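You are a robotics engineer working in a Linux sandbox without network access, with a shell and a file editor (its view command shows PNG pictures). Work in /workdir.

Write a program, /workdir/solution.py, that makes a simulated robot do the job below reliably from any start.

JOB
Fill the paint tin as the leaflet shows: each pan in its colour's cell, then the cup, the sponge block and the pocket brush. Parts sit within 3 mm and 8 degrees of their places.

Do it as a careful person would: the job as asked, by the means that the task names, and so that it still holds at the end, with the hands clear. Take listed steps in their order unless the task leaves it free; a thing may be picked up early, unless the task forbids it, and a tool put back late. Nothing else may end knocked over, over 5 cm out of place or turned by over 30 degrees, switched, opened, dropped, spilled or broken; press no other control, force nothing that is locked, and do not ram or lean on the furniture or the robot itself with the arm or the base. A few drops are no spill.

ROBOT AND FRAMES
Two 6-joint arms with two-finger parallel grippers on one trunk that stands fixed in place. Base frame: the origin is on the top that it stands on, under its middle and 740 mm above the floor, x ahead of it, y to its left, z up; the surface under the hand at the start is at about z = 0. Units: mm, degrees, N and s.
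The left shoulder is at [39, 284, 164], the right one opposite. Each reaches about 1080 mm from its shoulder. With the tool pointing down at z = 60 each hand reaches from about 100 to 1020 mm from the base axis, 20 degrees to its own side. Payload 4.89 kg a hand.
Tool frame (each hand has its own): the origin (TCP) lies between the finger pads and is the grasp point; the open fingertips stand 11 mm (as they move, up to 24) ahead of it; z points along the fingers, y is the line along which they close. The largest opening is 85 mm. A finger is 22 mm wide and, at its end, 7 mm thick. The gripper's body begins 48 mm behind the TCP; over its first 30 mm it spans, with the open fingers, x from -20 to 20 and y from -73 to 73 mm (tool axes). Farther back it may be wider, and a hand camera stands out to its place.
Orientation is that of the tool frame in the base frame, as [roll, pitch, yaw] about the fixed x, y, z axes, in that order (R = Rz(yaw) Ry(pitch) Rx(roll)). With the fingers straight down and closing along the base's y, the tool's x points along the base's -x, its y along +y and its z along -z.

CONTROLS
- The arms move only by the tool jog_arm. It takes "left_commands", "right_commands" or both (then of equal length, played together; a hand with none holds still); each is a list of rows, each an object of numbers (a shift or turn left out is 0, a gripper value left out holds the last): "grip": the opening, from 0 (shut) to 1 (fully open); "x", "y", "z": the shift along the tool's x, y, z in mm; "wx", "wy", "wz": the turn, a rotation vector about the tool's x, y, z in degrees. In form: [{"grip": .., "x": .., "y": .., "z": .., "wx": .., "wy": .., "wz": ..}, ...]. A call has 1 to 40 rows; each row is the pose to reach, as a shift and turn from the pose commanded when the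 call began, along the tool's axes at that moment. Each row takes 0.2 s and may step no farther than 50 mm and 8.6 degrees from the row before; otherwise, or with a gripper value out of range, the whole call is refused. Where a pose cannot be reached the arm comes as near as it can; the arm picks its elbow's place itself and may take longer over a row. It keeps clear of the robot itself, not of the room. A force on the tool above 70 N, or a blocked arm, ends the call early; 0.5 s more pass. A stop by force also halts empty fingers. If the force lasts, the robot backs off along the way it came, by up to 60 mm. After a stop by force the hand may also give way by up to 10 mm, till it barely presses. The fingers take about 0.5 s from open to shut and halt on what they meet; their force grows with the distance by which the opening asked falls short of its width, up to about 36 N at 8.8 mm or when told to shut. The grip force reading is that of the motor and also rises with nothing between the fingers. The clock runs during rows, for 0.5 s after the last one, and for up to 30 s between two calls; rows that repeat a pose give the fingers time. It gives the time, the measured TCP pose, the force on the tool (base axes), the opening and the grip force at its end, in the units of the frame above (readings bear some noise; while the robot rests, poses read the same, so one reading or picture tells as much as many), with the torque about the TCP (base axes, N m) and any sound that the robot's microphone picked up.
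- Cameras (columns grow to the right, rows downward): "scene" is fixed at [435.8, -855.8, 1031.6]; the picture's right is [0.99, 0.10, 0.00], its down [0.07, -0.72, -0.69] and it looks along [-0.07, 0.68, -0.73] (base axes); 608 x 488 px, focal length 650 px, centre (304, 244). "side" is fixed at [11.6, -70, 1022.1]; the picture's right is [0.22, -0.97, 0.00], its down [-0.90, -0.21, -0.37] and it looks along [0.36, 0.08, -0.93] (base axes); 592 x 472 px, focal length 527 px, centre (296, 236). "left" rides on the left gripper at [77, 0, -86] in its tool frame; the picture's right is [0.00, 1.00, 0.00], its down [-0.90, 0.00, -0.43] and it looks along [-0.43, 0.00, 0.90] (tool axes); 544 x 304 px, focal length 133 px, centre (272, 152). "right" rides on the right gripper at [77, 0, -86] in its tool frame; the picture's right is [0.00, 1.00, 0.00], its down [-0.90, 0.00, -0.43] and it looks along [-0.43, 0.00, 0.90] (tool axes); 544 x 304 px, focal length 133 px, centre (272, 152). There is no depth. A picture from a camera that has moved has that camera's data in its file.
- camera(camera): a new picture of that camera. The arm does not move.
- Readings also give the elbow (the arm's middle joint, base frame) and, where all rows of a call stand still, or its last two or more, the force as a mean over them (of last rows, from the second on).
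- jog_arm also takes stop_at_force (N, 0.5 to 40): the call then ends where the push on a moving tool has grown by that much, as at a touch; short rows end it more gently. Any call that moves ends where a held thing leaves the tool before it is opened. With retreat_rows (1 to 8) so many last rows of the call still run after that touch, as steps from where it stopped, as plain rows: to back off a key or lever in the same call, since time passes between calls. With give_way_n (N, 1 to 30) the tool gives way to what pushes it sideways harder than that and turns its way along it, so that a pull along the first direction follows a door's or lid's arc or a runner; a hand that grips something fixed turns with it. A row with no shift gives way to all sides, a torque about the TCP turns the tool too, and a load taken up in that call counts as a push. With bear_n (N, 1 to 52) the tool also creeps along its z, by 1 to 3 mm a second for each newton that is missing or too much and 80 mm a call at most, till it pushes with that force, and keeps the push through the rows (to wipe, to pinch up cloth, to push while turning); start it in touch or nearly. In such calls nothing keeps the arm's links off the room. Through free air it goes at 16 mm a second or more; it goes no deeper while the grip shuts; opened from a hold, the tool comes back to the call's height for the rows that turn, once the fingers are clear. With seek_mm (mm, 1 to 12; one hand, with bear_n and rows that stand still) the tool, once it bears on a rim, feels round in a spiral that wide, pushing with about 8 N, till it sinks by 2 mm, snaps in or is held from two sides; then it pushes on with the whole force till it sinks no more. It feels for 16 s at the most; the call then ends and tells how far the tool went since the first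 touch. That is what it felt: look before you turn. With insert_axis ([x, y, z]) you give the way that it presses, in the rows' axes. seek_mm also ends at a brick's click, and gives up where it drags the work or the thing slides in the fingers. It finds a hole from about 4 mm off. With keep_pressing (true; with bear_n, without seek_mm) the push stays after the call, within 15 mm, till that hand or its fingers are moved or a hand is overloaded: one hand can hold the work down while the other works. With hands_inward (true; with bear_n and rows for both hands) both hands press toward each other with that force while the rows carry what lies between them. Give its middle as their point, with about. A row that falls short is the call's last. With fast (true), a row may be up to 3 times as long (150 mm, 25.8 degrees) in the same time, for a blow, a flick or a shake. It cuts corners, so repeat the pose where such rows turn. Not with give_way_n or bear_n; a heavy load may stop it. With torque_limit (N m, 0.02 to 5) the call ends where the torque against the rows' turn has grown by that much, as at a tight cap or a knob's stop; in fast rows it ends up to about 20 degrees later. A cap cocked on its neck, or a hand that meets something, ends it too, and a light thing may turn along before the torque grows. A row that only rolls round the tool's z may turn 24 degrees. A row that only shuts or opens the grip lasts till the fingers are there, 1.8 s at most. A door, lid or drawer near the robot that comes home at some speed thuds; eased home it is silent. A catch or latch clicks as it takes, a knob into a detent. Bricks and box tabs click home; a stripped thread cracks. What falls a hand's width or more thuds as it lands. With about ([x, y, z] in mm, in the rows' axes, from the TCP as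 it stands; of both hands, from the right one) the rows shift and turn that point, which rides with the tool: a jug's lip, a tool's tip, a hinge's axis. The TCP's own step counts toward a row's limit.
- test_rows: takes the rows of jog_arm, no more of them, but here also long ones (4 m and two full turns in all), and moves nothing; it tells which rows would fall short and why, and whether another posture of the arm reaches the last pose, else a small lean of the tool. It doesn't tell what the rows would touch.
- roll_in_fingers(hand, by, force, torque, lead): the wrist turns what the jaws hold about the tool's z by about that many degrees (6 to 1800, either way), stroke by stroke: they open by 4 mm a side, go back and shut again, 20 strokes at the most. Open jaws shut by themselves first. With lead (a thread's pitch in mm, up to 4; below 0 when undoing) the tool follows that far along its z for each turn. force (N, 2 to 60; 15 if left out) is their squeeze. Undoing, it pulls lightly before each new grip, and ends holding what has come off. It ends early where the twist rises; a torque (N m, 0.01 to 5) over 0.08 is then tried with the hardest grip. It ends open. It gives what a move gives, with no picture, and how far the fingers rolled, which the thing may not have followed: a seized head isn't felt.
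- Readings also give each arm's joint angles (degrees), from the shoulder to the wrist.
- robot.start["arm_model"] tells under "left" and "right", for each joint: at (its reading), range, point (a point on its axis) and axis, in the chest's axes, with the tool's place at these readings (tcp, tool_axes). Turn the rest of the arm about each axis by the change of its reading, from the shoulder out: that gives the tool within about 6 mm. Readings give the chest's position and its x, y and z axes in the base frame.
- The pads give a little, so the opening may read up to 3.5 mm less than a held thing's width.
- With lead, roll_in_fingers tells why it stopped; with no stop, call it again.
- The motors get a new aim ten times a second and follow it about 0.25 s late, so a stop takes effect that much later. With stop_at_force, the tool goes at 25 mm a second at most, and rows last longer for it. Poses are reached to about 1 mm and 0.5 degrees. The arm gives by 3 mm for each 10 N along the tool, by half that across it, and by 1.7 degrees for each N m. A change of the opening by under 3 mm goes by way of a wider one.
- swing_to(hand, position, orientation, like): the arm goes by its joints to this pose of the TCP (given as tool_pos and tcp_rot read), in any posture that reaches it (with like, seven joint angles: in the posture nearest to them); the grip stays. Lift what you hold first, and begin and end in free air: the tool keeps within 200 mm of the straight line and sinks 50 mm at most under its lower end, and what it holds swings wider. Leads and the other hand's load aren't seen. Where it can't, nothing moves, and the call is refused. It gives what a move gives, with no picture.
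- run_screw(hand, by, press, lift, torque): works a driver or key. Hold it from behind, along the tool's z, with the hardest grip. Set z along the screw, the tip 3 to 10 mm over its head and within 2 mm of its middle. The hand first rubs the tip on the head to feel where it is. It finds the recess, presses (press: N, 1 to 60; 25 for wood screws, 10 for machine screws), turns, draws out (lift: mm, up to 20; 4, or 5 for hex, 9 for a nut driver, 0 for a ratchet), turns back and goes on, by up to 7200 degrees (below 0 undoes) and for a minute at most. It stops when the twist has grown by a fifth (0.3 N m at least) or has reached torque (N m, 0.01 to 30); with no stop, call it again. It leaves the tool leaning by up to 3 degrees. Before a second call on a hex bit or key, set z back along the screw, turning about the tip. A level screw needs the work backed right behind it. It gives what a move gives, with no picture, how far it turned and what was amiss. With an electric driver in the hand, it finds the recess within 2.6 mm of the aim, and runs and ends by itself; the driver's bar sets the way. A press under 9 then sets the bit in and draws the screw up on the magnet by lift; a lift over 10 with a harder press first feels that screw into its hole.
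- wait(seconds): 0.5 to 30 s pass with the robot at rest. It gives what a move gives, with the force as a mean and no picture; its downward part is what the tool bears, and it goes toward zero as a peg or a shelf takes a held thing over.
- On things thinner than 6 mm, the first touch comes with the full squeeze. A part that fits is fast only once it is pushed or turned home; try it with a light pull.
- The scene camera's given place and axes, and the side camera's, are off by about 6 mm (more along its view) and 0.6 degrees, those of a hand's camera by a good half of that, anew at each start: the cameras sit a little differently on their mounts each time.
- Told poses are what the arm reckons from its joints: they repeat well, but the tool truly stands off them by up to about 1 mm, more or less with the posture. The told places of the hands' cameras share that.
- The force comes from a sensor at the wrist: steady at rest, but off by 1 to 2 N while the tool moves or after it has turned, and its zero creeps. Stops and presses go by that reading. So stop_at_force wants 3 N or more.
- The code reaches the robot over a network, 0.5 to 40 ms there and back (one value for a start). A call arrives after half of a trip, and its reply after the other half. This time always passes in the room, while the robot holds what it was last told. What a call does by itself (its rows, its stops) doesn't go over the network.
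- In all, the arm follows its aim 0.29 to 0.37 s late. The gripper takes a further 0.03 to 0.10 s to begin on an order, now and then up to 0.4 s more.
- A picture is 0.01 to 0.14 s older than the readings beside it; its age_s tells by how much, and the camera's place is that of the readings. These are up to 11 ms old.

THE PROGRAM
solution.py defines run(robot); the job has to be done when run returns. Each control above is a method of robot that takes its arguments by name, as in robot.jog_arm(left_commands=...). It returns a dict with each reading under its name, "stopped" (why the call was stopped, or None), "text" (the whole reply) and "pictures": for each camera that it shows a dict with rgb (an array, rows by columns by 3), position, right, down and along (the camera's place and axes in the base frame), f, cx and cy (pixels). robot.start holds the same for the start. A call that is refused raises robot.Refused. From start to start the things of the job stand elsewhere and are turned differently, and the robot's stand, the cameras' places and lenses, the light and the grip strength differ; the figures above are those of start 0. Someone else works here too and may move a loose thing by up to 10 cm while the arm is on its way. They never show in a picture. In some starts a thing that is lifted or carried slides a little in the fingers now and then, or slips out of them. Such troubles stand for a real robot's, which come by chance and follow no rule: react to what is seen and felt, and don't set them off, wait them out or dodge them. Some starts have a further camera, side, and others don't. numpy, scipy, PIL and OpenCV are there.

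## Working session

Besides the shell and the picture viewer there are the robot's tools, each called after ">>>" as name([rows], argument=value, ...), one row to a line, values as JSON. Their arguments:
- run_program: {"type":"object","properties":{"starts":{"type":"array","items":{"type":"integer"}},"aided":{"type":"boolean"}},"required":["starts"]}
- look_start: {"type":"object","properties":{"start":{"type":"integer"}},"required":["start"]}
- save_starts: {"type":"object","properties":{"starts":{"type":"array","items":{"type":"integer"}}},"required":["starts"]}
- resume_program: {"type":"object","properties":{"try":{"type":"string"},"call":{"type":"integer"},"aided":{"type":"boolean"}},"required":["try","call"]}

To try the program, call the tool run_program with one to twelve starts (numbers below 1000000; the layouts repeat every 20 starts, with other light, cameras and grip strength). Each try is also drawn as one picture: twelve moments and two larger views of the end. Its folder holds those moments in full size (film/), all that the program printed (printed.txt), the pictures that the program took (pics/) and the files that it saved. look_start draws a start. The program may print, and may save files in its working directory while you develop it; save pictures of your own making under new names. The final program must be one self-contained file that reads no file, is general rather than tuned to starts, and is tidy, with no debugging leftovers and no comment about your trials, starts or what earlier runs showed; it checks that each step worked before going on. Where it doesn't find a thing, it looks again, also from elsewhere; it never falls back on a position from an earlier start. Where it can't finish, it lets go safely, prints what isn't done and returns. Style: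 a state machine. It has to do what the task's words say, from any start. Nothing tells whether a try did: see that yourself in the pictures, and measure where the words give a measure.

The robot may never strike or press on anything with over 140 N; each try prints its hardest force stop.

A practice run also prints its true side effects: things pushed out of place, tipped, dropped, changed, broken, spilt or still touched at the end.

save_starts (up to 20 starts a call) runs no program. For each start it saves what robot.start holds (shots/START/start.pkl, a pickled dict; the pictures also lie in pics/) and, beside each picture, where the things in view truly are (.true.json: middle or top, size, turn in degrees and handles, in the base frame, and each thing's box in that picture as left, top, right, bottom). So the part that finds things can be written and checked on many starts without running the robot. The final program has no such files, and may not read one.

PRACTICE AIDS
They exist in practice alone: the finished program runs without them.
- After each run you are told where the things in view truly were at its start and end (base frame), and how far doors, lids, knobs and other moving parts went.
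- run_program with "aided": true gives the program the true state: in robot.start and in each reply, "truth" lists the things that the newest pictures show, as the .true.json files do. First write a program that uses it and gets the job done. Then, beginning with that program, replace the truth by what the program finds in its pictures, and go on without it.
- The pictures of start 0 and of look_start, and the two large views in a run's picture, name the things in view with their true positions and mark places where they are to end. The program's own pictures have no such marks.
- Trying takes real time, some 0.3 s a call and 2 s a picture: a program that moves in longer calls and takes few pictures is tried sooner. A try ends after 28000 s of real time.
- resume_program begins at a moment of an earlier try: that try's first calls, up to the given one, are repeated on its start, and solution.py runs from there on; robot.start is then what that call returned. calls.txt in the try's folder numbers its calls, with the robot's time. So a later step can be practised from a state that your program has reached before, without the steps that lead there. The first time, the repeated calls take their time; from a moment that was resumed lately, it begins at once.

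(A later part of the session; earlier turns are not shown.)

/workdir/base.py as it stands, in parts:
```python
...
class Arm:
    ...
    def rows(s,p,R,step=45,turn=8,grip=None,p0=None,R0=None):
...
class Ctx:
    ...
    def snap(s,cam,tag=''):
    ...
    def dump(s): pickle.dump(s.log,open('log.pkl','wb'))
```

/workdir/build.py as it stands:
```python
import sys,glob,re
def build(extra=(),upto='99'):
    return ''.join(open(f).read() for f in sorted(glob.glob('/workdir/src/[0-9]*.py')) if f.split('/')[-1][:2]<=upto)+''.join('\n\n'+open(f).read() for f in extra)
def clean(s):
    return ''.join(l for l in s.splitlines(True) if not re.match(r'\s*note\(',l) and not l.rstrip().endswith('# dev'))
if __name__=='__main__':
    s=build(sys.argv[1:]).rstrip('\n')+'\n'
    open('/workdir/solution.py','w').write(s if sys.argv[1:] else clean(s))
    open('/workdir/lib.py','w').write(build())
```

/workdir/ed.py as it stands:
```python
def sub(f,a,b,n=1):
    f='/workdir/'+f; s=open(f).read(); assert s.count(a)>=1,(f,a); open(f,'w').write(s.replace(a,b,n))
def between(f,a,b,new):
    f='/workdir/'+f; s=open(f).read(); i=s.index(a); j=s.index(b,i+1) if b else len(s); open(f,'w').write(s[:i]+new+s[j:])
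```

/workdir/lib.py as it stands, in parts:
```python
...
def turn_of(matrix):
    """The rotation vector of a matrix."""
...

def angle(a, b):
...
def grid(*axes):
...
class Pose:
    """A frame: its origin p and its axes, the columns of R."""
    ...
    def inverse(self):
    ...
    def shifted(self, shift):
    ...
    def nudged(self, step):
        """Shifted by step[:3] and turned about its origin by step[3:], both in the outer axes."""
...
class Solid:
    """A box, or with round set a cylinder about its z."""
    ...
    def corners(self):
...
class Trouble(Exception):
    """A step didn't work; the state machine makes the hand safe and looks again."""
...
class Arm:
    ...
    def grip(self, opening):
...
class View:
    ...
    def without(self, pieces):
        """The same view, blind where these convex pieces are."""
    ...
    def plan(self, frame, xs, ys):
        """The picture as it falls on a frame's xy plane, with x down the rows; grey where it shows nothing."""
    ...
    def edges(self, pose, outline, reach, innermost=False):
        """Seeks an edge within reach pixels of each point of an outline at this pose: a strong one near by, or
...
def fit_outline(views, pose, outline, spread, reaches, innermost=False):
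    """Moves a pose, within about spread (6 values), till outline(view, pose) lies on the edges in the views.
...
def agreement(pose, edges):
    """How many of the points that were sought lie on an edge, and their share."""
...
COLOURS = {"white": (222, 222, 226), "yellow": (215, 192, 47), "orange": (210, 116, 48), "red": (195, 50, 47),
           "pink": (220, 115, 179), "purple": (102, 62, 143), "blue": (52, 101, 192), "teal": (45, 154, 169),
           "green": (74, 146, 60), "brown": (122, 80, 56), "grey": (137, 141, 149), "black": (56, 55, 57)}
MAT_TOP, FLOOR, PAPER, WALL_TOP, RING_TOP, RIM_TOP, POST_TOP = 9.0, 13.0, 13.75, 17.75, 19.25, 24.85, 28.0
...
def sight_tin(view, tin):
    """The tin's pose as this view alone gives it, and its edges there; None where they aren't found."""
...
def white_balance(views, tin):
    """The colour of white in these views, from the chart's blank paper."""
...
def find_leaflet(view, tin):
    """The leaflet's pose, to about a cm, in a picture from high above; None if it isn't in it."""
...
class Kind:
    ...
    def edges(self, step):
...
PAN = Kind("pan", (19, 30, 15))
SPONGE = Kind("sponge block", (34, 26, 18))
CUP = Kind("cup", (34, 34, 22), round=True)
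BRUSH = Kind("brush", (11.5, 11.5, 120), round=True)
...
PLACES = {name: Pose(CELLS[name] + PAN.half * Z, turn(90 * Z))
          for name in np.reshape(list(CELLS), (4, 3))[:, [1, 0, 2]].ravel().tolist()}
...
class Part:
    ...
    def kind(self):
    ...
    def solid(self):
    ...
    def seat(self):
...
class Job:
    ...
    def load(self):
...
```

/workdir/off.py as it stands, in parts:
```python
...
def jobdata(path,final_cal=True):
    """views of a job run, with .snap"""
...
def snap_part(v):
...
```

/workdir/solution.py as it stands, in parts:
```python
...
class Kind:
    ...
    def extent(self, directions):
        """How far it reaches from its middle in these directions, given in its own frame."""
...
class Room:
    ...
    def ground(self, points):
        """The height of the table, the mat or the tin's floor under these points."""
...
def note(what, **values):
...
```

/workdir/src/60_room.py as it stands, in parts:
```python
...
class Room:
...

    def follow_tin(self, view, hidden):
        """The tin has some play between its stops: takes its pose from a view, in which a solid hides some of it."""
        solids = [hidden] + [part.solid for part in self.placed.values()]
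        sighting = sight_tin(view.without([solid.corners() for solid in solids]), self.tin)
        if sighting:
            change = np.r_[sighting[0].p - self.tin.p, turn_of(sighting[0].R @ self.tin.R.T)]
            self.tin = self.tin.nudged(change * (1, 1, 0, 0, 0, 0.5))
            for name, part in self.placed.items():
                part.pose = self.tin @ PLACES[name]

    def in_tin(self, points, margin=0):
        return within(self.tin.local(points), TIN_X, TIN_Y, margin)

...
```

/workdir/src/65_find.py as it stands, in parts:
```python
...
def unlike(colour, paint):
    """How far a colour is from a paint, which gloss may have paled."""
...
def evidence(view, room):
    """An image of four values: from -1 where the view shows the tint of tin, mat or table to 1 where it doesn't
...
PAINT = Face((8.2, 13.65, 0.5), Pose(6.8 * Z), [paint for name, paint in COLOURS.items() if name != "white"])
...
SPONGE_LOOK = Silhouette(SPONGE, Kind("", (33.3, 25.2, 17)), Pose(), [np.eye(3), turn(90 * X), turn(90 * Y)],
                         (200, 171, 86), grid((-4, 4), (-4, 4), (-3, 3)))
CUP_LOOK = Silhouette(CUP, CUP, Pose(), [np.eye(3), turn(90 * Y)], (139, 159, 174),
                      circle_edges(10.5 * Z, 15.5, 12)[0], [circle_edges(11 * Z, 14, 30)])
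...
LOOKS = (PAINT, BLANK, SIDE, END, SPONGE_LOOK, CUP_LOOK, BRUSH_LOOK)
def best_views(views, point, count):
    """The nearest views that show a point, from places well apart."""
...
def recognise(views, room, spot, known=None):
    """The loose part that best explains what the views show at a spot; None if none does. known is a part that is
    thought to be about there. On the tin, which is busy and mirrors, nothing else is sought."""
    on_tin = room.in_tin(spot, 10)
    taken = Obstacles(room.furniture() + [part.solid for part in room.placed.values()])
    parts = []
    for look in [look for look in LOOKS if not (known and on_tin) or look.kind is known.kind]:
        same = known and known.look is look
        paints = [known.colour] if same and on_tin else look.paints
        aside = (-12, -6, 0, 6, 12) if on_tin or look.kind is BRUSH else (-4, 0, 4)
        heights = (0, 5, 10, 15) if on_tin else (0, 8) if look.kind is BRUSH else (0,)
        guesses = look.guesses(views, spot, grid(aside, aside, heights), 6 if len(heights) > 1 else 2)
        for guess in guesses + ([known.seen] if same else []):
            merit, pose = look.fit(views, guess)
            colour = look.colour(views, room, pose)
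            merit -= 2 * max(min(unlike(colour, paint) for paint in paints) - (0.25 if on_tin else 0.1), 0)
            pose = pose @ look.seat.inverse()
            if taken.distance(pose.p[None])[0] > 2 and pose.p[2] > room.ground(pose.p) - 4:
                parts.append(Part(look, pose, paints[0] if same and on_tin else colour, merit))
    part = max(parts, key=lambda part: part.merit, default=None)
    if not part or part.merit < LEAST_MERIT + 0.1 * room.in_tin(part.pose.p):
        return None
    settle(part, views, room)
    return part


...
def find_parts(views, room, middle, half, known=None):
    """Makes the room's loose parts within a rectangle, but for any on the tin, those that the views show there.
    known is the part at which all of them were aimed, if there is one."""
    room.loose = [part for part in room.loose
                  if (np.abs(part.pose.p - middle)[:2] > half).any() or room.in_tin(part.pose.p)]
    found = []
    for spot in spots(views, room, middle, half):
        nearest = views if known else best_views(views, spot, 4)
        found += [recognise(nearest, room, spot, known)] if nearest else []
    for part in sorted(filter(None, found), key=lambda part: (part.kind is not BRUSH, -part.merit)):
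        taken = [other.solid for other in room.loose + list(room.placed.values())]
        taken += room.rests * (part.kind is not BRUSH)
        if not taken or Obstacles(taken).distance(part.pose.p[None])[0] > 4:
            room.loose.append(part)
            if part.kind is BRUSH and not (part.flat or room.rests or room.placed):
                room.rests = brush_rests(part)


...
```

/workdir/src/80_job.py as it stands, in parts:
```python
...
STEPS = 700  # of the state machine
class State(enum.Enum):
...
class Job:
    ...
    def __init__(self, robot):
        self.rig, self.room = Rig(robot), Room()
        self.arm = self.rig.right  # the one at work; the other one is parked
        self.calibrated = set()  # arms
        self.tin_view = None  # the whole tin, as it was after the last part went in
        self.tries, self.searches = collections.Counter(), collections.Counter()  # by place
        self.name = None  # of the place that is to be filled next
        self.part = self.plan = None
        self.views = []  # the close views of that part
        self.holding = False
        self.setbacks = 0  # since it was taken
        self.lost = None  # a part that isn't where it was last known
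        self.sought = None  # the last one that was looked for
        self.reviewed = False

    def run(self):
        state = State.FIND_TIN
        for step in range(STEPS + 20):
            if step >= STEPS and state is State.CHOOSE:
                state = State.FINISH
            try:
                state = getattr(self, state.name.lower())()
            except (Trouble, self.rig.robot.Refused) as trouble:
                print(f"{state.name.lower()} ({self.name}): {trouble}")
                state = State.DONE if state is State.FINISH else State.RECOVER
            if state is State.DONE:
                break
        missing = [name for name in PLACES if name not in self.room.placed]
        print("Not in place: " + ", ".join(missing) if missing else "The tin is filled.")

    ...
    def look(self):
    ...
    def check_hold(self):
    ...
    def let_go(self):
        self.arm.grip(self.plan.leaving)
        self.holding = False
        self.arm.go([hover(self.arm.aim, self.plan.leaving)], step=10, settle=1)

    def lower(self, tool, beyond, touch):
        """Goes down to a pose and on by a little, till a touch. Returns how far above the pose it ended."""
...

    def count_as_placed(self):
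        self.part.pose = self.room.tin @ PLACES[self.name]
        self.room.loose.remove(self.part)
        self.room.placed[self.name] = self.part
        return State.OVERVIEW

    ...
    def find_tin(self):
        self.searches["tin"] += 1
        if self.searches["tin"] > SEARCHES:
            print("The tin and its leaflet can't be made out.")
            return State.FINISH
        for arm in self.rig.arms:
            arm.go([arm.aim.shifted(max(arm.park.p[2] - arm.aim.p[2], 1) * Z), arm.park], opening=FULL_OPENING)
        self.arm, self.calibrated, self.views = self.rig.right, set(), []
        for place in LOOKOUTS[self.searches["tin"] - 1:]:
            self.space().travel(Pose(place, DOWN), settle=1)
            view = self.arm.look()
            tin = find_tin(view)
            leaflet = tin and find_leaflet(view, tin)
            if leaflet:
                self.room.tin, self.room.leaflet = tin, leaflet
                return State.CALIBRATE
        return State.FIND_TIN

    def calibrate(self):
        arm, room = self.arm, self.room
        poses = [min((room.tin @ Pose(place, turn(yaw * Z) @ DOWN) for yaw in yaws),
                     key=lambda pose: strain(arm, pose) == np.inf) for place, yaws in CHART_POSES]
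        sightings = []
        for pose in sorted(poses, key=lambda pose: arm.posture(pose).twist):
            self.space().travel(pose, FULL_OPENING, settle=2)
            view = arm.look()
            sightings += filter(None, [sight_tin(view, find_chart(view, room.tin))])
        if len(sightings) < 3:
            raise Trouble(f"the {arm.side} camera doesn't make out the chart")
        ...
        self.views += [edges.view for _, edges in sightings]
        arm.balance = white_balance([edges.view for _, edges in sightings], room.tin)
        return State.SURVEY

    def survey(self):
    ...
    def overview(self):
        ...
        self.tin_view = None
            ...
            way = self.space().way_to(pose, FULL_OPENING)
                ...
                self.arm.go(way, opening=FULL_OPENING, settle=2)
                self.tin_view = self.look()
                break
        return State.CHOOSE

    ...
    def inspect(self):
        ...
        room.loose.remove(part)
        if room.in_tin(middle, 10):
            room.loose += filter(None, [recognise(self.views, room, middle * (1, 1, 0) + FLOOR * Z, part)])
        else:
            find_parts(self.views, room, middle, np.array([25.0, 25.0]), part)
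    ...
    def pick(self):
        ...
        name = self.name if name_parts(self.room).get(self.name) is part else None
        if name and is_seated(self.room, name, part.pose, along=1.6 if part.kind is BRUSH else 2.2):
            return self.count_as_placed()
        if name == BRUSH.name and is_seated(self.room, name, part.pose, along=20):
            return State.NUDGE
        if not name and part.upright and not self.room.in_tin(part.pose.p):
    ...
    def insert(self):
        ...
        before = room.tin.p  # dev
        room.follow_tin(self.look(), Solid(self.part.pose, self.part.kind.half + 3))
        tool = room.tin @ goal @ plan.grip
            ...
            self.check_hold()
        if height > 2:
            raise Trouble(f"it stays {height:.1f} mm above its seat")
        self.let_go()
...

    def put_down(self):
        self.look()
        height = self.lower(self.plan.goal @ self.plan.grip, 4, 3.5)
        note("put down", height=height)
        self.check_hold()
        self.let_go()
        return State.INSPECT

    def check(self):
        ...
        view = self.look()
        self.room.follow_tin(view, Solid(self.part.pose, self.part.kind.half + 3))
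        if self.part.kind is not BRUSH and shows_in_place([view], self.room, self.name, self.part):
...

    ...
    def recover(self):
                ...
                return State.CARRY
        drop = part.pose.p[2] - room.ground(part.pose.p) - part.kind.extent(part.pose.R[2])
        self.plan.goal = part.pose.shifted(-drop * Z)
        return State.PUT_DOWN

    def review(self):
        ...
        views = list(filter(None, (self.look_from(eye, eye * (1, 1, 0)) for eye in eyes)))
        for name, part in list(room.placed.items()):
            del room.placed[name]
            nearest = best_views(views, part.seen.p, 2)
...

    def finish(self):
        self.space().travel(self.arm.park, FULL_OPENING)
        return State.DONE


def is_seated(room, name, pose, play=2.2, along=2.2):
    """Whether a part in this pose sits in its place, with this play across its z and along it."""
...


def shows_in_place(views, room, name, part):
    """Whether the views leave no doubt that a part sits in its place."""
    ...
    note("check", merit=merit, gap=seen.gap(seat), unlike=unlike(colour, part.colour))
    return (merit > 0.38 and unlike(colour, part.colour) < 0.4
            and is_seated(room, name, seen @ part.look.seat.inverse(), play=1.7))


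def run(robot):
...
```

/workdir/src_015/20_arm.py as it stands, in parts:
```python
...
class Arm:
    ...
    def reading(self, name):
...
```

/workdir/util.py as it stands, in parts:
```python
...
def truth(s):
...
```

```bash
cd /workdir && awk '/\[134\] insert/,/\[146\]/' runs/017_start36/notes.txt | cut -c1-150; echo; awk '/\[277\] stray/,0' runs/017_start36/notes.txt | cut -c1-150; echo; grep -n -E "^ *[0-9]+" runs/017_start36/calls.txt | awk -F'[ :]+' '1' | grep -A5 -B1 seek | awk '/ 6[3-5][0-9]\.?[0-9]* ?s/' | cut -c1-200 | head; head -3 runs/017_start36/calls.txt | cut -c1-200
```

```text
  [134] insert shift=[-0.31,-0.05,0.] height=2.6 seen=True true grey p d=[0.8,-0.3,0.1] tilt=0/0 yaw=90.0
  [134] seek height=-0.1 moved=[-2.62,-0.27,-0.1] true grey p d=[0.9,0.2,-0.6] tilt=0/0 yaw=90.0
  !! INSERT: the right arm stopped: the arm fell short
648s RECOVER grey look0 [259.,-11.,20.] tilt0 m0.76
650s INSPECT grey look0 [259.,-11.,20.] tilt0 m0.76
  [137] inspected look0 m=0.73 true grey p d=[0.3,0.9,0.5] tilt=0/0
  [138] hover merit=0.7 gap=[0.41,1.88]
  [138] gripped slip=[0.,-0.32,-0.2] true grey p d=[-0.3,-0.3,-0.5] tilt=0/0 yaw=90.0
  plan right final=True w=19.0 depth=1.2 lean=0 look0 flat=True tilt=0 m=0.73
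  [138] lifted  true grey p d=[-0.7,-0.1,0.4] tilt=0/0 yaw=90.0
  [139] insert shift=[0.,0.,0.] height=5.1 seen=False true grey p d=[-0.5,-0.3,-0.4] tilt=0/0 yaw=91.0
  [139] seek height=0.1 moved=[-3.1,-1.67,0.1] true grey p d=[-0.7,-0.5,-0.4] tilt=0/0 yaw=90.0
  [140] check merit=0.52 gap=[3.33,6.86] unlike=0.18 true grey p d=[-2.5,-1.,0.5] tilt=0/0 yaw=90.0
684s INSPECT grey look0 [258.,-13.,21.] tilt0 m0.73
  [143] inspected look0 m=0.70 true grey p d=[0.6,1.1,0.5] tilt=0/0
  [144] hover merit=0.78 gap=[1.15,0.92]
  [144] gripped slip=[0.,-0.5,0.34] true grey p d=[-0.6,0.4,0.6] tilt=1/5 yaw=90.0
  plan right final=True w=19.0 depth=0.7 lean=5 look0 flat=False tilt=5 m=0.70
  [144] lifted  true grey p d=[0.3,0.2,1.8] tilt=2/5 yaw=91.0
  [145] insert shift=[0.,0.,0.] height=7.86 seen=False true grey p d=[-0.6,-0.2,2.4] tilt=3/0 yaw=90.0
  [145] seek height=2.66 moved=[-2.38,-0.87,2.66] true grey p d=[0.1,0.2,2.2] tilt=3/1 yaw=90.0
  !! INSERT: it stays 2.7 mm above its seat
712s RECOVER grey look0 [259.,-12.,23.] tilt1 m0.70
  [145] lifted  true grey p d=[-0.1,0.,2.8] tilt=3/1 yaw=90.0
  [146] put down height=2.86 true grey p d=[-0.2,-0.3,2.4] tilt=3/0 yaw=120.0

  [277] stray spot=[290.89,14.11,13.] merit=[0.89]
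1212s INSPECT brush look6 [287.,25.,27.] tilt90 m0.89
1220s SEARCH_TIN brush look6 [288.,-35.,28.] tilt90 m0.87
  [284] stray spot=[290.9,9.61,13.] merit=[0.86]
1229s INSPECT brush look6 [287.,25.,27.] tilt90 m0.86
1238s SEARCH_TIN brush look6 [288.,-35.,28.] tilt90 m0.87
  [291] stray spot=[290.9,11.11,13.] merit=[0.85]
1247s INSPECT brush look6 [287.,25.,28.] tilt90 m0.85
  [294] inspected look6 m=0.87 true pocket d=[0.2,0.9,-0.2] tilt=90/90
1255s NUDGE brush look6 [287.,25.,27.] tilt90 m0.87
1264s INSPECT brush look6 [287.,23.,27.] tilt90 m0.87
  [297] inspected look6 m=0.89 true pocket d=[-0.2,1.2,-1.2] tilt=90/91
1270s NUDGE brush look6 [287.,21.,28.] tilt91 m0.89
1286s INSPECT brush look6 [287.,23.,27.] tilt90 m0.89
  [300] inspected look6 m=0.88 true pocket d=[0.3,0.3,-0.5] tilt=90/90
1296s REVIEW None look6 [287.,23.,27.] tilt90 m0.88
  [305] recheck merit=0.59 gap=[0.7,2.83] unlike=0.07
  [305] recheck merit=0.74 gap=[1.24,0.58] unlike=0.06
  [305] recheck merit=0.77 gap=[0.42,2.02] unlike=0.19
  [305] recheck merit=0.71 gap=[0.6,4.6] unlike=0.19
  [305] recheck merit=0.79 gap=[0.45,0.96] unlike=0.14
  [305] recheck merit=0.73 gap=[0.61,0.74] unlike=0.16
  [305] recheck merit=0.68 gap=[0.21,0.06] unlike=0.18
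  [305] recheck merit=0.77 gap=[0.7,1.14] unlike=0.13
  [305] recheck merit=0.74 gap=[0.32,0.76] unlike=0.21
  [305] recheck merit=0.69 gap=[0.81,0.33] unlike=0.22
  [305] recheck merit=0.67 gap=[0.51,0.03] unlike=0.24
  [305] recheck merit=0.75 gap=[0.33,0.32] unlike=0.22
  [305] recheck merit=0.64 gap=[0.48,5.63] unlike=0.12
  [305] recheck merit=0.84 gap=[0.56,0.74] unlike=0.15
  [305] recheck merit=0.95 gap=[1.58,0.02] unlike=0.12

1 2.1 s jog_arm
2 3.9 s jog_arm
3 3.9 s test_rows
```

```bash
cd /workdir && cat > t30.py <<'E'
import pickle,sys,glob,numpy as np
from lib import *
np.set_printoptions(suppress=True,linewidth=200)
for f in sorted(glob.glob(f'runs/{sys.argv[1]}*/log.pkl')):
    D=pickle.load(open(f,'rb')); out=[]; E=[]
    for i,e in enumerate(D['log']):
        s=e['snap']
        if e['tag'] not in('overview',) or not s['placed'] or not e['truth']: continue
        tin=Pose(*s['tin']); T={t['name'].split()[0]:t for t in e['truth']}
        d=[np.array(T[n]['centre'])-(tin@PLACES[n]).p for n in s['placed'] if n in T and n in COLOURS]
        if d: out.append(f"{i}{e['cam'][0]}:{(tin.p-(0,0,0))[:2].round(1)}{np.median(d,0)[:2].round(1)}"); E.append(np.median(d,0)[:2])
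    if E: print(f.split('/')[1],'max err',np.abs(E).max(0).round(1),'mean',np.mean(E,0).round(1), 'unseen',sum(1 for n in D['notes'] if n[0]=='insert' and not n[3]['seen']))
    if len(sys.argv)>2: print(' '.join(out))
E
python3 t30.py 017_start36 v; python3 t30.py 016; python3 t30.py 017
```

```text
017_start36 max err [0.7 1. ] mean [-0.3  0.8] unseen 2
32l:[291.2  -0.5][-0.3  0.8] 52l:[290.3  -0.2][-0.4  0.4] 59r:[290.   -0.6][-0.   0.8] 66r:[290.7  -1.6][0.3 0.9] 73l:[291.   -1.2][-0.   0.5] 80l:[291.2  -1.6][-0.3  0.8] 96r:[291.1  -1.5][-0.2  0.7] 103r:[290.2  -0.4][-0.4  0.7] 124l:[290.6  -0.7][-0.7  0.9] 159r:[287.4  -2.6][-0.5  0.9] 166l:[287.6  -2.5][-0.7  0.7] 173l:[287.2  -2.6][-0.2  0.8] 254l:[287.1  -2.6][-0.2  0.8] 261r:[287.1  -2.5][-0.1  0.8] 301r:[287.4  -2.7][-0.5  1. ]
016_start3 max err [1.4 1.7] mean [-0.1  0.9] unseen 0
016_start30 max err [1.2 1.6] mean [-0.5  0.6] unseen 0
016_start48 max err [0.5 1.5] mean [-0.1  0.9] unseen 0
016_start54 max err [0.8 1. ] mean [-0.4  0.4] unseen 1
017_start15 max err [1.1 1.4] mean [-0.3 -0.8] unseen 0
017_start36 max err [0.7 1. ] mean [-0.3  0.8] unseen 2
017_start57 max err [1.2 0.7] mean [-0.5 -0.2] unseen 0
017_start78 max err [0.8 2.4] mean [ 0.2 -1.3] unseen 1
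017_start99 max err [0.9 1.3] mean [0.1 0.6] unseen 0
```

```bash
cd /workdir && cat > e1.py <<'E'
from ed import *
between('src/60_room.py','    def follow_tin','    def in_tin','''    def follow_tin(self, views, part=None):
        """The tin has some play between its stops: takes its pose from views, in which a part may hide some of it."""
        solids = [Solid(part.pose, part.kind.half + 3)] if part else []
        solids += [placed.solid for placed in self.placed.values()]
        changes = []
        for view in (view.without([solid.corners() for solid in solids]) for view in views):
            guesses = [self.tin.shifted(shift) for shift in grid((-2.5, 0, 2.5), (-2.5, 0, 2.5), (0,))]
            sightings = list(filter(None, (sight_tin(view, guess) for guess in guesses)))
            if sightings:
                seen, _ = max(sightings, key=lambda sighting: agreement(sighting[0], sighting[1:]))
                changes.append(np.r_[seen.p - self.tin.p, turn_of(seen.R @ self.tin.R.T)])
        if changes:
            self.tin = self.tin.nudged(np.median(changes, 0) * (1, 1, 0, 0, 0, 0.5))
            for name, placed in self.placed.items():
                placed.pose = self.tin @ PLACES[name]

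''')
f='src/80_job.py'
sub(f,'room.follow_tin(self.look(), Solid(self.part.pose, self.part.kind.half + 3))','room.follow_tin([self.look()], self.part)')
sub(f,'self.room.follow_tin(view, Solid(self.part.pose, self.part.kind.half + 3))','self.room.follow_tin([view], self.part)')
sub(f,'''        if room.in_tin(middle, 10):
''','''        if room.in_tin(middle, 10):
            room.follow_tin(self.views, part)
''')
sub(f,'''        self.arm.grip(self.plan.leaving)
        self.holding = False
''','''        self.arm.grip(self.plan.leaving)
        self.holding, self.arm.aim = False, self.arm.pose
''')
sub(f,'''        if height > 2:
            raise Trouble(f"it stays''','''        if height > (2 if self.part.kind is BRUSH else 3.5):
            raise Trouble(f"it stays''')
sub(f,'''        if name and is_seated(self.room, name, part.pose, along=1.6 if part.kind is BRUSH else 2.2):
            return self.count_as_placed()
        if name == BRUSH.name and is_seated(self.room, name, part.pose, along=20):
''','''        if name and is_seated(self.room, name, part.pose, (2.5, 1.5, 3.5) if part.kind is BRUSH else 2.1):
            return self.count_as_placed()
        if name == BRUSH.name and is_seated(self.room, name, part.pose, (2.5, 20, 3.5)):
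''')
between(f,'def is_seated','def shows_in_place','''def is_seated(room, name, pose, play):
    """Whether a part in this pose sits in its place, with this play along the tin's axes."""
    pose, place = room.tin.inverse() @ pose, PLACES[name]
    askew = 0 if name in (CUP.name, BRUSH.name) else angle(pose.R[:, 0], place.R[:, 0])
    return ((np.abs(pose.p - place.p) < play).all() and angle(pose.R[:, 2], place.R[:, 2]) < 7
            and min(askew, 180 - askew) < 7)


''')
sub(f,'''    return (merit > 0.38 and unlike(colour, part.colour) < 0.4
            and is_seated(room, name, seen @ part.look.seat.inverse(), play=1.7))
''','''    return (merit > 0.38 and unlike(colour, part.colour) < 0.4
            and is_seated(room, name, seen @ part.look.seat.inverse(), 2.1 if part.kind is BRUSH else 1.6))
''')
# the leaflet again, once the camera is calibrated
sub(f,'''        self.tin_view = None  # the whole''','''        self.lookout = None  # the view from high above in which the tin was found
        self.tin_view = None  # the whole''')
sub(f,'''                self.room.tin, self.room.leaflet = tin, leaflet
''','''                self.room.tin, self.room.leaflet, self.lookout = tin, leaflet, view
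''')
sub(f,'''        arm.balance = white_balance([edges.view for _, edges in sightings], room.tin)
''','''        arm.balance = white_balance([edges.view for _, edges in sightings], room.tin)
        room.leaflet = find_leaflet(self.lookout, room.tin) or room.leaflet
''')
sub(f,'''        for name, part in list(room.placed.items()):
''','''        room.follow_tin(views)
        for name, part in list(room.placed.items()):
''')
sub('src/65_find.py','''            pose = pose @ look.seat.inverse()
            if taken''','''            pose = pose @ look.seat.inverse()
            if same and on_tin and look.kind is BRUSH and pose.R[:, 2] @ known.pose.R[:, 2] < 0:
                merit -= 0.15  # its metal half doesn't show there, so it is taken to point the way it did
            if taken''')
E
python3 e1.py && python3 build.py dev/log.py && cat > t31.py <<'E'
from off import *
rig,room,views=jobdata('017_start36')
for i in (134,135,136,137,139,140,145,159,281,294):
    v=views[i]; s=v.snap; room.tin=Pose(*s['tin']); room.placed={n:Part(PAINT if n in COLOURS else CUP_LOOK if n=='cup' else SPONGE_LOOK,room.tin@PLACES[n],np.zeros(3),1) for n in s['placed']}
    t0=time.time(); b=room.tin.p; room.follow_tin([v],snap_part(v))
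    T={n.split()[0]:t for n,t in v.truth.items()}
    d=np.median([np.array(T[n]['centre'])-(room.tin@PLACES[n]).p for n in s['placed'] if n in T and n in COLOURS],0)
    print(i,v.tag,(room.tin.p-b).round(1),'err',d.round(1),round(time.time()-t0,1))
for ids in ((278,279,280),(285,286,287)):
    vs=[views[i] for i in ids]; known=snap_part(vs[0]); known.colour=np.array([155,50,50.])
    for v in vs: v.evidence=evidence(v,room)
    q=recognise(vs,room,known.seen.p*(1,1,0)+FLOOR*Z,known); print([v.tag for v in vs],q.pose.p.round(1),q.merit)
E
python3 t31.py
```

```text
134 insert [-3.3 -0.1  0. ] err [2.6 0.9 0.5] 0.1
135 inspect [-3.  -1.4  0. ] err [-0.4  1.4  0.5] 0.1
136 inspect [-3.2 -1.3  0. ] err [-0.1  1.3  0.5] 0.1
137 inspect [-3.2 -1.7  0. ] err [-0.2  1.6  0.5] 0.1
139 insert [-3.2 -1.5  0. ] err [-0.1  1.4  0.5] 0.1
140 check [0. 0. 0.] err [-3.3 -1.1  0.5] 0.0
145 insert [-2.7 -2.7  0. ] err [-0.5  1.5  0.5] 0.1
159 overview [-0.4 -0.2  0. ] err [-0.1  1.1  0.5] 0.1
281 search_tin [-0.1 -0.6  0. ] err [-0.4  1.5  0.5] 0.1
294 inspect [-0.5  0.1  0. ] err [0.  0.9 0.5] 0.1
['inspect', 'inspect', 'inspect'] [286.9  25.2  27.6] 0.8626764909822305
['inspect', 'inspect', 'inspect'] [287.1  25.2  27.6] 0.8704141067630156
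```

```bash
cd /workdir && cat > t32.py <<'E'
from off import *
R=[]
for f in sorted(glob.glob('runs/01[67]_*/log.pkl')):
    r=f.split('/')[1]
    if r.endswith('33'): continue
    rig,room,views=jobdata(r); rows=[]
    for v in views:
        s=v.snap
        if v.tag not in('insert','check','overview','review') or len(s['placed'])<2: continue
        tin=Pose(*s['tin']); T={n.split()[0]:t for n,t in v.truth.items()}
        d=[np.array(T[n]['centre'])-(tin@PLACES[n]).p for n in s['placed'] if n in T and n in COLOURS]
        if len(d)<2: continue
        solids=[Solid(tin@PLACES[n],(PAN if n in COLOURS else CUP if n=='cup' else SPONGE if 'sp' in n else BRUSH).half) for n in s['placed']]
        if v.tag in('insert','check'): p=snap_part(v); solids.append(Solid(p.pose,p.kind.half+3))
        w=v.without([x.corners() for x in solids]); c=[]
        for sh in grid((0,-2.5,2.5),(0,-2.5,2.5),(0,)):
            t,e=fit_outline([w],tin.shifted(sh),tin_edges,(1.5,1.5,0.7,0.15,0.15,0.4),(2.5,2,1.5,1.2,1))
            c.append((*agreement(t,e),*(t.p-tin.p)[:2]))
        rows.append([r,v.index,v.tag,np.mean(d,0)[:2],np.array(c,float)])
    ov=[x[3]-x[4][x[4][:,0].argmax(),2:] for x in rows if x[2]=='overview']; bias=np.median(ov,0)
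    for x in rows: x[3]=x[3]-bias
    R+=rows
pickle.dump(R,open('follow.pkl','wb'))
E
python3 t32.py; cat > t33.py <<'E'
import pickle,numpy as np
np.set_printoptions(suppress=True,linewidth=200)
R=pickle.load(open('follow.pkl','rb'))
def ok(c): return (c[:,0]>60)&(c[:,1]>0.5)
def single(c): return c[0,2:] if ok(c)[0] else np.zeros(2)
def multi(k,bar=0.5):
    def f(c):
        s=c[:,0]*ok(c)*np.where(np.linalg.norm(c[:,2:],axis=1)>2,k*(c[:,1]>bar),1)
        return c[s.argmax(),2:] if s.max()>0 else np.zeros(2)
    return f
for tag in ('insert','check','overview','review'):
    X=[x for x in R if x[2]==tag]; print(tag,len(X),'hits',np.percentile([x[4][:,0].max() for x in X],(5,50)),'share',np.percentile([x[4][:,1].max() for x in X],(5,50)).round(2))
    for n,f in (('none',lambda c:np.zeros(2)),('single',single),('multi',multi(1)),('multi.85',multi(.85)),('multi.85/.7',multi(.85,.7))):
        e=np.array([np.abs(f(x[4])-x[3]).max() for x in X]); print('   ',n,np.percentile(e,(50,90,100)).round(1),(e>1.6).sum())
for x in R:
    if x[2] in('insert','check') and max(np.abs(multi(1)(x[4])-x[3]).max(),np.abs(single(x[4])-x[3]).max())>1.6: print(x[:3],x[3].round(1),x[4][0].round(2),x[4][x[4][:,0].argmax()].round(2))
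E
python3 t33.py
```

```text
insert 122 hits [ 72.05 327.  ] share [0.81 0.95]
    none [0.4 0.8 3.2] 4
    single [0.3 0.7 3.2] 3
    multi [0.4 2.4 3.8] 17
    multi.85 [0.4 0.9 2.9] 7
    multi.85/.7 [0.4 0.9 2.9] 7
check 118 hits [ 60.7 330.5] share [0.8  0.95]
    none [0.4 1.  3.2] 3
    single [0.4 0.8 3.2] 2
    multi [0.4 2.7 3.3] 18
    multi.85 [0.4 1.1 3.2] 8
    multi.85/.7 [0.4 1.1 3.2] 8
overview 127 hits [356.3 465. ] share [0.85 0.94]
    none [0.4 0.7 1.5] 0
    single [0.2 0.6 0.9] 0
    multi [0.3 0.5 0.9] 0
    multi.85 [0.3 0.6 0.9] 0
    multi.85/.7 [0.3 0.6 0.9] 0
review 36 hits [ 85. 286.] share [0.89 0.99]
    none [0.5 0.8 1. ] 0
    single [0.3 0.7 0.9] 0
    multi [0.3 0.7 0.9] 0
    multi.85 [0.3 0.7 0.9] 0
    multi.85/.7 [0.3 0.7 0.9] 0
['016_start3', 92, 'insert'] [0.2 0.2] [121.     0.76  -0.14   0.19] [126.     0.76  -3.61   0.13]
['016_start3', 147, 'insert'] [ 0.4 -0. ] [100.     0.93   0.24  -0.24] [107.     0.92   0.92  -1.7 ]
['016_start3', 148, 'check'] [0.1 0.2] [74.    0.95 -0.13 -0.54] [81.    0.94 -0.72 -2.43]
['016_start3', 154, 'insert'] [0.3 0.8] [144.     0.99   0.29   1.01] [146.     0.92   0.26  -2.93]
['016_start30', 164, 'insert'] [ 0.7 -0.3] [61.    0.94  0.61 -0.18] [65.    0.94 -2.95 -0.03]
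['016_start30', 194, 'check'] [0.1 0.4] [63.    0.91  0.07 -0.47] [67.    0.99  1.79  0.33]
['016_start30', 206, 'check'] [0.4 0.5] [109.     1.     0.01   0.37] [112.     0.94   0.63  -2.55]
['016_start48', 74, 'check'] [0.4 0.4] [194.     0.88  -0.35   0.27] [209.     0.82  -1.81   0.18]
['016_start48', 99, 'insert'] [ 0.4 -0.4] [140.     0.93   0.09  -0.17] [141.     0.92  -3.14  -0.21]
['016_start48', 100, 'check'] [ 0.3 -0.2] [125.     0.94   0.3    0.07] [133.     0.94  -2.63   0.19]
['016_start48', 120, 'insert'] [ 0.1 -0.4] [71.    0.92  0.04 -0.26] [76.    0.93 -2.92  1.53]
['016_start48', 121, 'check'] [ 0.  -0.3] [57.    0.95  0.25 -0.11] [64.    0.97 -3.04  0.01]
['016_start48', 153, 'insert'] [ 0.2 -0.1] [119.     0.94  -0.14   0.24] [122.     0.88   0.21  -3.07]
['016_start54', 125, 'insert'] [-0.1  0.1] [50.    0.78 -0.02 -0.07] [64.    0.93 -2.93 -0.08]
['016_start54', 126, 'check'] [-0.1  0.1] [53.    0.9  -0.13 -0.18] [61.    0.98 -3.27 -0.1 ]
['016_start54', 151, 'insert'] [0.2 0.2] [82.    1.    0.36 -0.01] [84.    0.91 -0.54 -2.42]
['017_start15', 120, 'insert'] [-0.1 -0.3] [111.     0.82  -0.     0.2 ] [121.     0.88  -2.84   0.27]
['017_start15', 121, 'check'] [ 0.5 -1.6] [97.    0.8   0.13 -1.37] [103.     0.8   -2.55  -1.24]
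['017_start15', 188, 'check'] [-0.4 -0. ] [55.    0.92 -0.15 -0.02] [61.    1.   -3.45  0.11]
['017_start15', 209, 'check'] [-0.1  0.5] [62.    0.93  0.61  0.38] [65.    0.9  -0.27 -2.19]
['017_start36', 94, 'insert'] [-0.3 -0.2] [114.     0.81   0.08   0.26] [117.     0.8   -2.56   0.1 ]
['017_start36', 95, 'check'] [-0.4 -0.5] [93.    0.75 -0.21 -0.1 ] [101.     0.78  -3.45   0.11]
['017_start36', 134, 'insert'] [-0.6 -0. ] [66.    0.89 -0.31 -0.05] [71.    0.95 -3.28 -0.05]
['017_start36', 139, 'insert'] [-3.2 -1.4] [54.    0.7  -0.06 -1.52] [75.    0.93 -3.19 -1.53]
['017_start36', 140, 'check'] [-3.2 -2.1] [52.    0.87 -2.36 -0.06] [59.    0.92 -2.76 -2.73]
['017_start36', 145, 'insert'] [-3.2 -2.1] [59.    0.73 -3.03  0.27] [78.    0.9  -2.71 -2.65]
['017_start36', 151, 'insert'] [-3.  -2.1] [66.    0.84 -0.68 -1.09] [72.    0.9  -2.17 -2.61]
['017_start36', 152, 'check'] [-2.7 -0.5] [58.    0.95 -1.54 -0.82] [58.    0.95 -1.54 -0.82]
['017_start57', 160, 'check'] [-0.1 -0.4] [74.    0.97 -0.28 -0.23] [80.    0.98 -3.43 -0.16]
['017_start57', 186, 'check'] [ 0.4 -0. ] [63.    0.91  0.35 -0.61] [66.    0.93 -0.21 -2.37]
['017_start78', 115, 'check'] [-0.3  1.6] [151.     0.86  -0.51   1.62] [156.     0.88  -3.29   1.65]
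['017_start78', 159, 'insert'] [-0.  -0.1] [59.    0.91  0.29 -0.14] [66.    0.87 -2.47  1.84]
['017_start78', 218, 'check'] [0.2 0.3] [67.    0.97  0.08  0.06] [68.    0.93 -0.74 -2.29]
['017_start99', 78, 'insert'] [-0.1  0. ] [198.     0.93  -0.23  -0.02] [211.     0.89  -1.74   0.07]
['017_start99', 149, 'insert'] [-0.4  0.2] [64.    0.74  0.78 -0.53] [72.    0.78 -2.6  -0.44]
['017_start99', 184, 'insert'] [-0.3  0.4] [73.    0.97 -0.02 -0.24] [79.    0.98 -0.77 -2.07]
['017_start99', 185, 'check'] [0.1 0.7] [62.    0.95  0.46 -0.01] [63.    0.95 -0.31 -2.01]
['017_start99', 191, 'insert'] [-0.4  0.7] [131.     0.99  -0.09   0.49] [134.     1.    -0.99  -1.72]
```

```bash
cd /workdir && cat > e1.py <<'E'
from ed import *
f='src/60_room.py'
sub(f,'''    def follow_tin(self, views, part=None):
        """The tin has some play between its stops: takes its pose from views, in which a part may hide some of it."""
''','''    def follow_tin(self, views, part=None, shifts=(-2.5, 0, 2.5)):
        """The tin has some play between its stops: takes its pose from views, in which a part may hide some of it.
        It is sought at these shifts; views that show little more than the cells' walls are misled by any but 0."""
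''')
sub(f,'grid((-2.5, 0, 2.5), (-2.5, 0, 2.5), (0,))]','grid(shifts, shifts, (0,))]')
f='src/80_job.py'
sub(f,'room.follow_tin([self.look()], self.part)','room.follow_tin([self.look()], self.part, shifts=(0,))')
sub(f,'self.room.follow_tin([view], self.part)','self.room.follow_tin([view], self.part, shifts=(0,))')
sub(f,'''                self.tin_view = self.look()
''','''                self.tin_view = self.look()
                self.room.follow_tin([self.tin_view])
''')
E
python3 e1.py && python3 build.py dev/log.py && cat > t34.py <<'E'
from off import *
E=[]
for f in sorted(glob.glob('runs/017_*/log.pkl'))+sorted(glob.glob('runs/016_*/log.pkl')):
    r=f.split('/')[1]
    if r.endswith('33'): continue
    rig,room,views=jobdata(r); out=[]
    for i,v in enumerate(views[:-2]):
        if [w.tag for w in views[i:i+3]]!=['inspect']*3 or views[i-1].tag=='inspect' or len(v.snap['placed'])<2: continue
        s=v.snap; room.tin=Pose(*s['tin']); p=snap_part(v)
        if not room.in_tin(p.pose.p,10): continue
        room.placed={n:Part(PAINT if n in COLOURS else CUP_LOOK if n=='cup' else SPONGE_LOOK,room.tin@PLACES[n],np.zeros(3),1) for n in s['placed']}
        T={n.split()[0]:t for n,t in v.truth.items()}
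        def err(): return np.mean([np.array(T[n]['centre'])-(room.tin@PLACES[n]).p for n in s['placed'] if n in T and n in COLOURS],0)[:2].round(1)
        e0=err(); room.follow_tin(views[i:i+3],p); out.append(f'{e0}>{err()}')
    print(r[4:],' '.join(out))
E
python3 t34.py 2>&1 | cut -c1-330
```

```text
start15 [-0.2 -0.8]>[-0.4 -0.7] [-0.3 -0.9]>[-0.1 -0.7] [ 0.2 -0.9]>[-0.4 -0.4] [ 0.3 -0.8]>[-0.1 -0.3] [-0.9 -0.5]>[-0.7 -0.6] [-0.4 -0.9]>[-0.3 -0.4]
start36 [-0.3  0.8]>[-0.3  0.9] [-0.4  0.8]>[-0.6  0.9] [-3.1 -0.3]>[0.  1.2] [-3.1 -1. ]>[-0.5  1.5] [-2.6  0.5]>[-0.2  1.3] [-0.1  0.9]>[-0.2  0.9] [-0.3  1. ]>[-0.3  1. ] [-0.3  1. ]>[-0.1  0.8] [-0.3  1. ]>[-0.2  1.1] [-0.3  1. ]>[0.2 1. ]
start57 [-0.4 -0.5]>[-0.4  0.1] [-0.6 -0.4]>[-0.7 -0.3] [-0.4  0.5]>[-0.4 -0.5] [-0.4 -0.7]>[-0.3 -0.3]
start78 [-0.1 -1.2]>[-0.1 -1.1] [-0.1 -2.1]>[-0.3 -1.3] [ 1.1 -1.4]>[-0.2 -1.4] [ 1.  -1.5]>[-0.3 -1.3] [ 0.1 -1.1]>[-0.  -1.5] [ 0.  -1.8]>[ 0.  -1.5] [ 0.  -1.8]>[-0.  -1.5]
start99 [0.1 0.6]>[-0.   1.1] [-0.   0.9]>[0.1 0.8] [0.2 0.4]>[0.2 0.6] [0.8 0.8]>[0.6 0.4] [0.8 0.9]>[0.5 0.7]
start3 [-1.4 -0.8]>[0.2 0.7] [-0.4  1. ]>[-0.4  1. ] [-0.4  0.7]>[-0.1  1. ]
start30 [-0.1  0.4]>[-0.6  0.4] [-0.4  0.2]>[-0.4  0.4]
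start48 [0.2 0.1]>[-0.1  0.7]
start54 [-0.3  0.5]>[-0.2  0.3] [-0.2  0.1]>[-0.2  0.6]
```

```bash
cd /workdir && cat > e1.py <<'E'
from ed import *
f='src/80_job.py'
between(f,'    def run(self):','        missing = [name','''    def run(self):
        state = State.FIND_TIN
        for step in itertools.count():
            if step == STEPS:
                state = State.FINISH
            try:
                state = getattr(self, state.name.lower())()
            except (Trouble, self.rig.robot.Refused, ValueError) as trouble:  # ValueError: a fit with nothing to go by
                print(f"{state.name.lower()} ({self.name or 'tin'}): {trouble}")
                state = State.DONE if state is State.FINISH else State.RECOVER
            if state is State.DONE:
                break
''')
sub(f,'''    def count_as_placed(self):
''','''    def ground_below(self):
        """The held part's pose, were it set straight down."""
        pose = self.part.pose
        return pose.shifted((self.room.ground(pose.p) + self.part.kind.extent(pose.R[2]) - pose.p[2]) * Z)

    def count_as_placed(self):
''')
sub(f,'''        drop = part.pose.p[2] - room.ground(part.pose.p) - part.kind.extent(part.pose.R[2])
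        self.plan.goal = part.pose.shifted(-drop * Z)
''','''        self.plan.goal = self.ground_below()
''')
sub(f,'''        self.look()
        height = self.lower(self.plan.goal @ self.plan.grip, 4, 3.5)
        note("put down", height=height)
        self.check_hold()
''','''        height = self.lower(self.plan.goal @ self.plan.grip, 4, 3.5)
        note("put down", height=height)
        self.check_hold()
        if height > 8 and self.setbacks < 3:
            raise Trouble("something lies on the spot that was free")
''')
sub(f,'''    def finish(self):
''','''    def finish(self):
        if self.holding:
            self.lower(self.ground_below() @ self.plan.grip, 4, 3.5)
            self.let_go()
''')
sub('src/65_find.py','''    for look in [look for look in LOOKS if not (known and on_tin) or look.kind is known.kind]:
''','''    for look in [look for look in LOOKS if views and not (known and on_tin and look.kind is not known.kind)]:
''')
sub('src/65_find.py','''        nearest = views if known else best_views(views, spot, 4)
        found += [recognise(nearest, room, spot, known)] if nearest else []
''','''        found.append(recognise(views if known else best_views(views, spot, 4), room, spot, known))
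''')
E
python3 e1.py && python3 build.py && awk 'length>120{print FILENAME": "FNR}' solution.py; python3 - <<'E'
import ast,re,collections
s=open('/workdir/solution.py').read(); t=ast.parse(s)
names=collections.Counter(re.findall(r'[A-Za-z_]\w*',s))
defs=set()
for n in ast.walk(t):
    if isinstance(n,(ast.FunctionDef,ast.ClassDef)): defs.add(n.name)
    if isinstance(n,ast.Name) and isinstance(n.ctx,ast.Store): defs.add(n.id)
    if isinstance(n,ast.Attribute) and isinstance(n.ctx,ast.Store): defs.add(n.attr)
    if isinstance(n,(ast.Import,ast.ImportFrom)): defs|={a.asname or a.name for a in n.names}
    if isinstance(n,ast.arg): defs.add(n.arg)
print('once',[d for d in defs if names[d]<2])
# attributes / methods never read
loads={n.attr for n in ast.walk(t) if isinstance(n,ast.Attribute) and isinstance(n.ctx,ast.Load)}|{n.id for n in ast.walk(t) if isinstance(n,ast.Name) and isinstance(n.ctx,ast.Load)}
print('never read',sorted(d for d in defs if d not in loads and not d.startswith('__')))
for fn in ast.walk(t):
    if isinstance(fn,ast.FunctionDef):
        st={n.id for n in ast.walk(fn) if isinstance(n,ast.Name) and isinstance(n.ctx,ast.Store)}|{a.arg for a in fn.args.args}
        ld={n.id for n in ast.walk(fn) if isinstance(n,ast.Name) and isinstance(n.ctx,ast.Load)}
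        u=st-ld-{'_','self'}
        if u: print(fn.name,u)
E
grep -n -i -E "note\(|# dev|start [0-9]|trial|truth" solution.py
```

```text
once ['finish', 'search_table', 'check', 'choose', 'search_tin', 'carry', 'inspect', 'search_near', 'recover', 'put_down', 'force', 'insert', 'overview', 'survey', 'peer', 'nudge', 'review', '__matmul__']
never read ['_', 'carry', 'check', 'choose', 'finish', 'force', 'insert', 'inspect', 'nudge', 'overview', 'peer', 'put_down', 'recover', 'review', 'search_near', 'search_table', 'search_tin', 'survey']
sheet_edges {'leaflet', 'view'}
merit {'axes', 'views', 'places'}
```

```bash
cd /workdir && grep -n "def force" -B2 -A6 src/20_arm.py; grep -n "\.force\b" src/*.py; wc -l src/*.py solution.py
```

```text
93-
94-    @property
95:    def force(self):
96-        return np.array(self.reading("ft_force"))
97-
98-    @property
99-    def twist(self):
100-        posture = self.posture(self.aim)
101-        return posture.twist if posture else 0.0
    18 src/00_head.py
   113 src/10_geometry.py
   252 src/20_arm.py
   178 src/30_view.py
   175 src/40_tin.py
   116 src/50_shapes.py
   151 src/60_room.py
   361 src/65_find.py
   167 src/70_grips.py
   497 src/80_job.py
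  2017 solution.py
  4045 total
```

```bash
cd /workdir && sed -n 80,104p src/20_arm.py; grep -n "force" src/*.py | head -40
```

```text
        self.aim = self.pose  # the pose last commanded

    def reading(self, name):
        return self.rig.readings[f"{self.side}_{name}"]

    @property
    def pose(self):
        return Pose(self.reading("tool_pos") + self.offset,
                    Rotation.from_euler("xyz", self.reading("tcp_rot"), degrees=True).as_matrix())

    @property
    def opening(self):
        return self.reading("opening")

    @property
    def force(self):
        return np.array(self.reading("ft_force"))

    @property
    def twist(self):
        posture = self.posture(self.aim)
        return posture.twist if posture else 0.0

    @property
    def level(self):
src/20_arm.py:95:    def force(self):
src/20_arm.py:96:        return np.array(self.reading("ft_force"))
src/20_arm.py:209:            options = {"stop_at_force": touch} if touch else {}
```

```bash
cd /workdir && python3 - <<'E'
p='src/20_arm.py'
s=open(p).read()
s=s.replace('''    @property
    def force(self):
        return np.array(self.reading("ft_force"))

''','')
open(p,'w').write(s)
E
grep -n "\.force" dev/*.py; python3 build.py && python3 -c "import solution" && grep -n "truth\|open(" solution.py; wc -l solution.py
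```

```text
2013 solution.py
```

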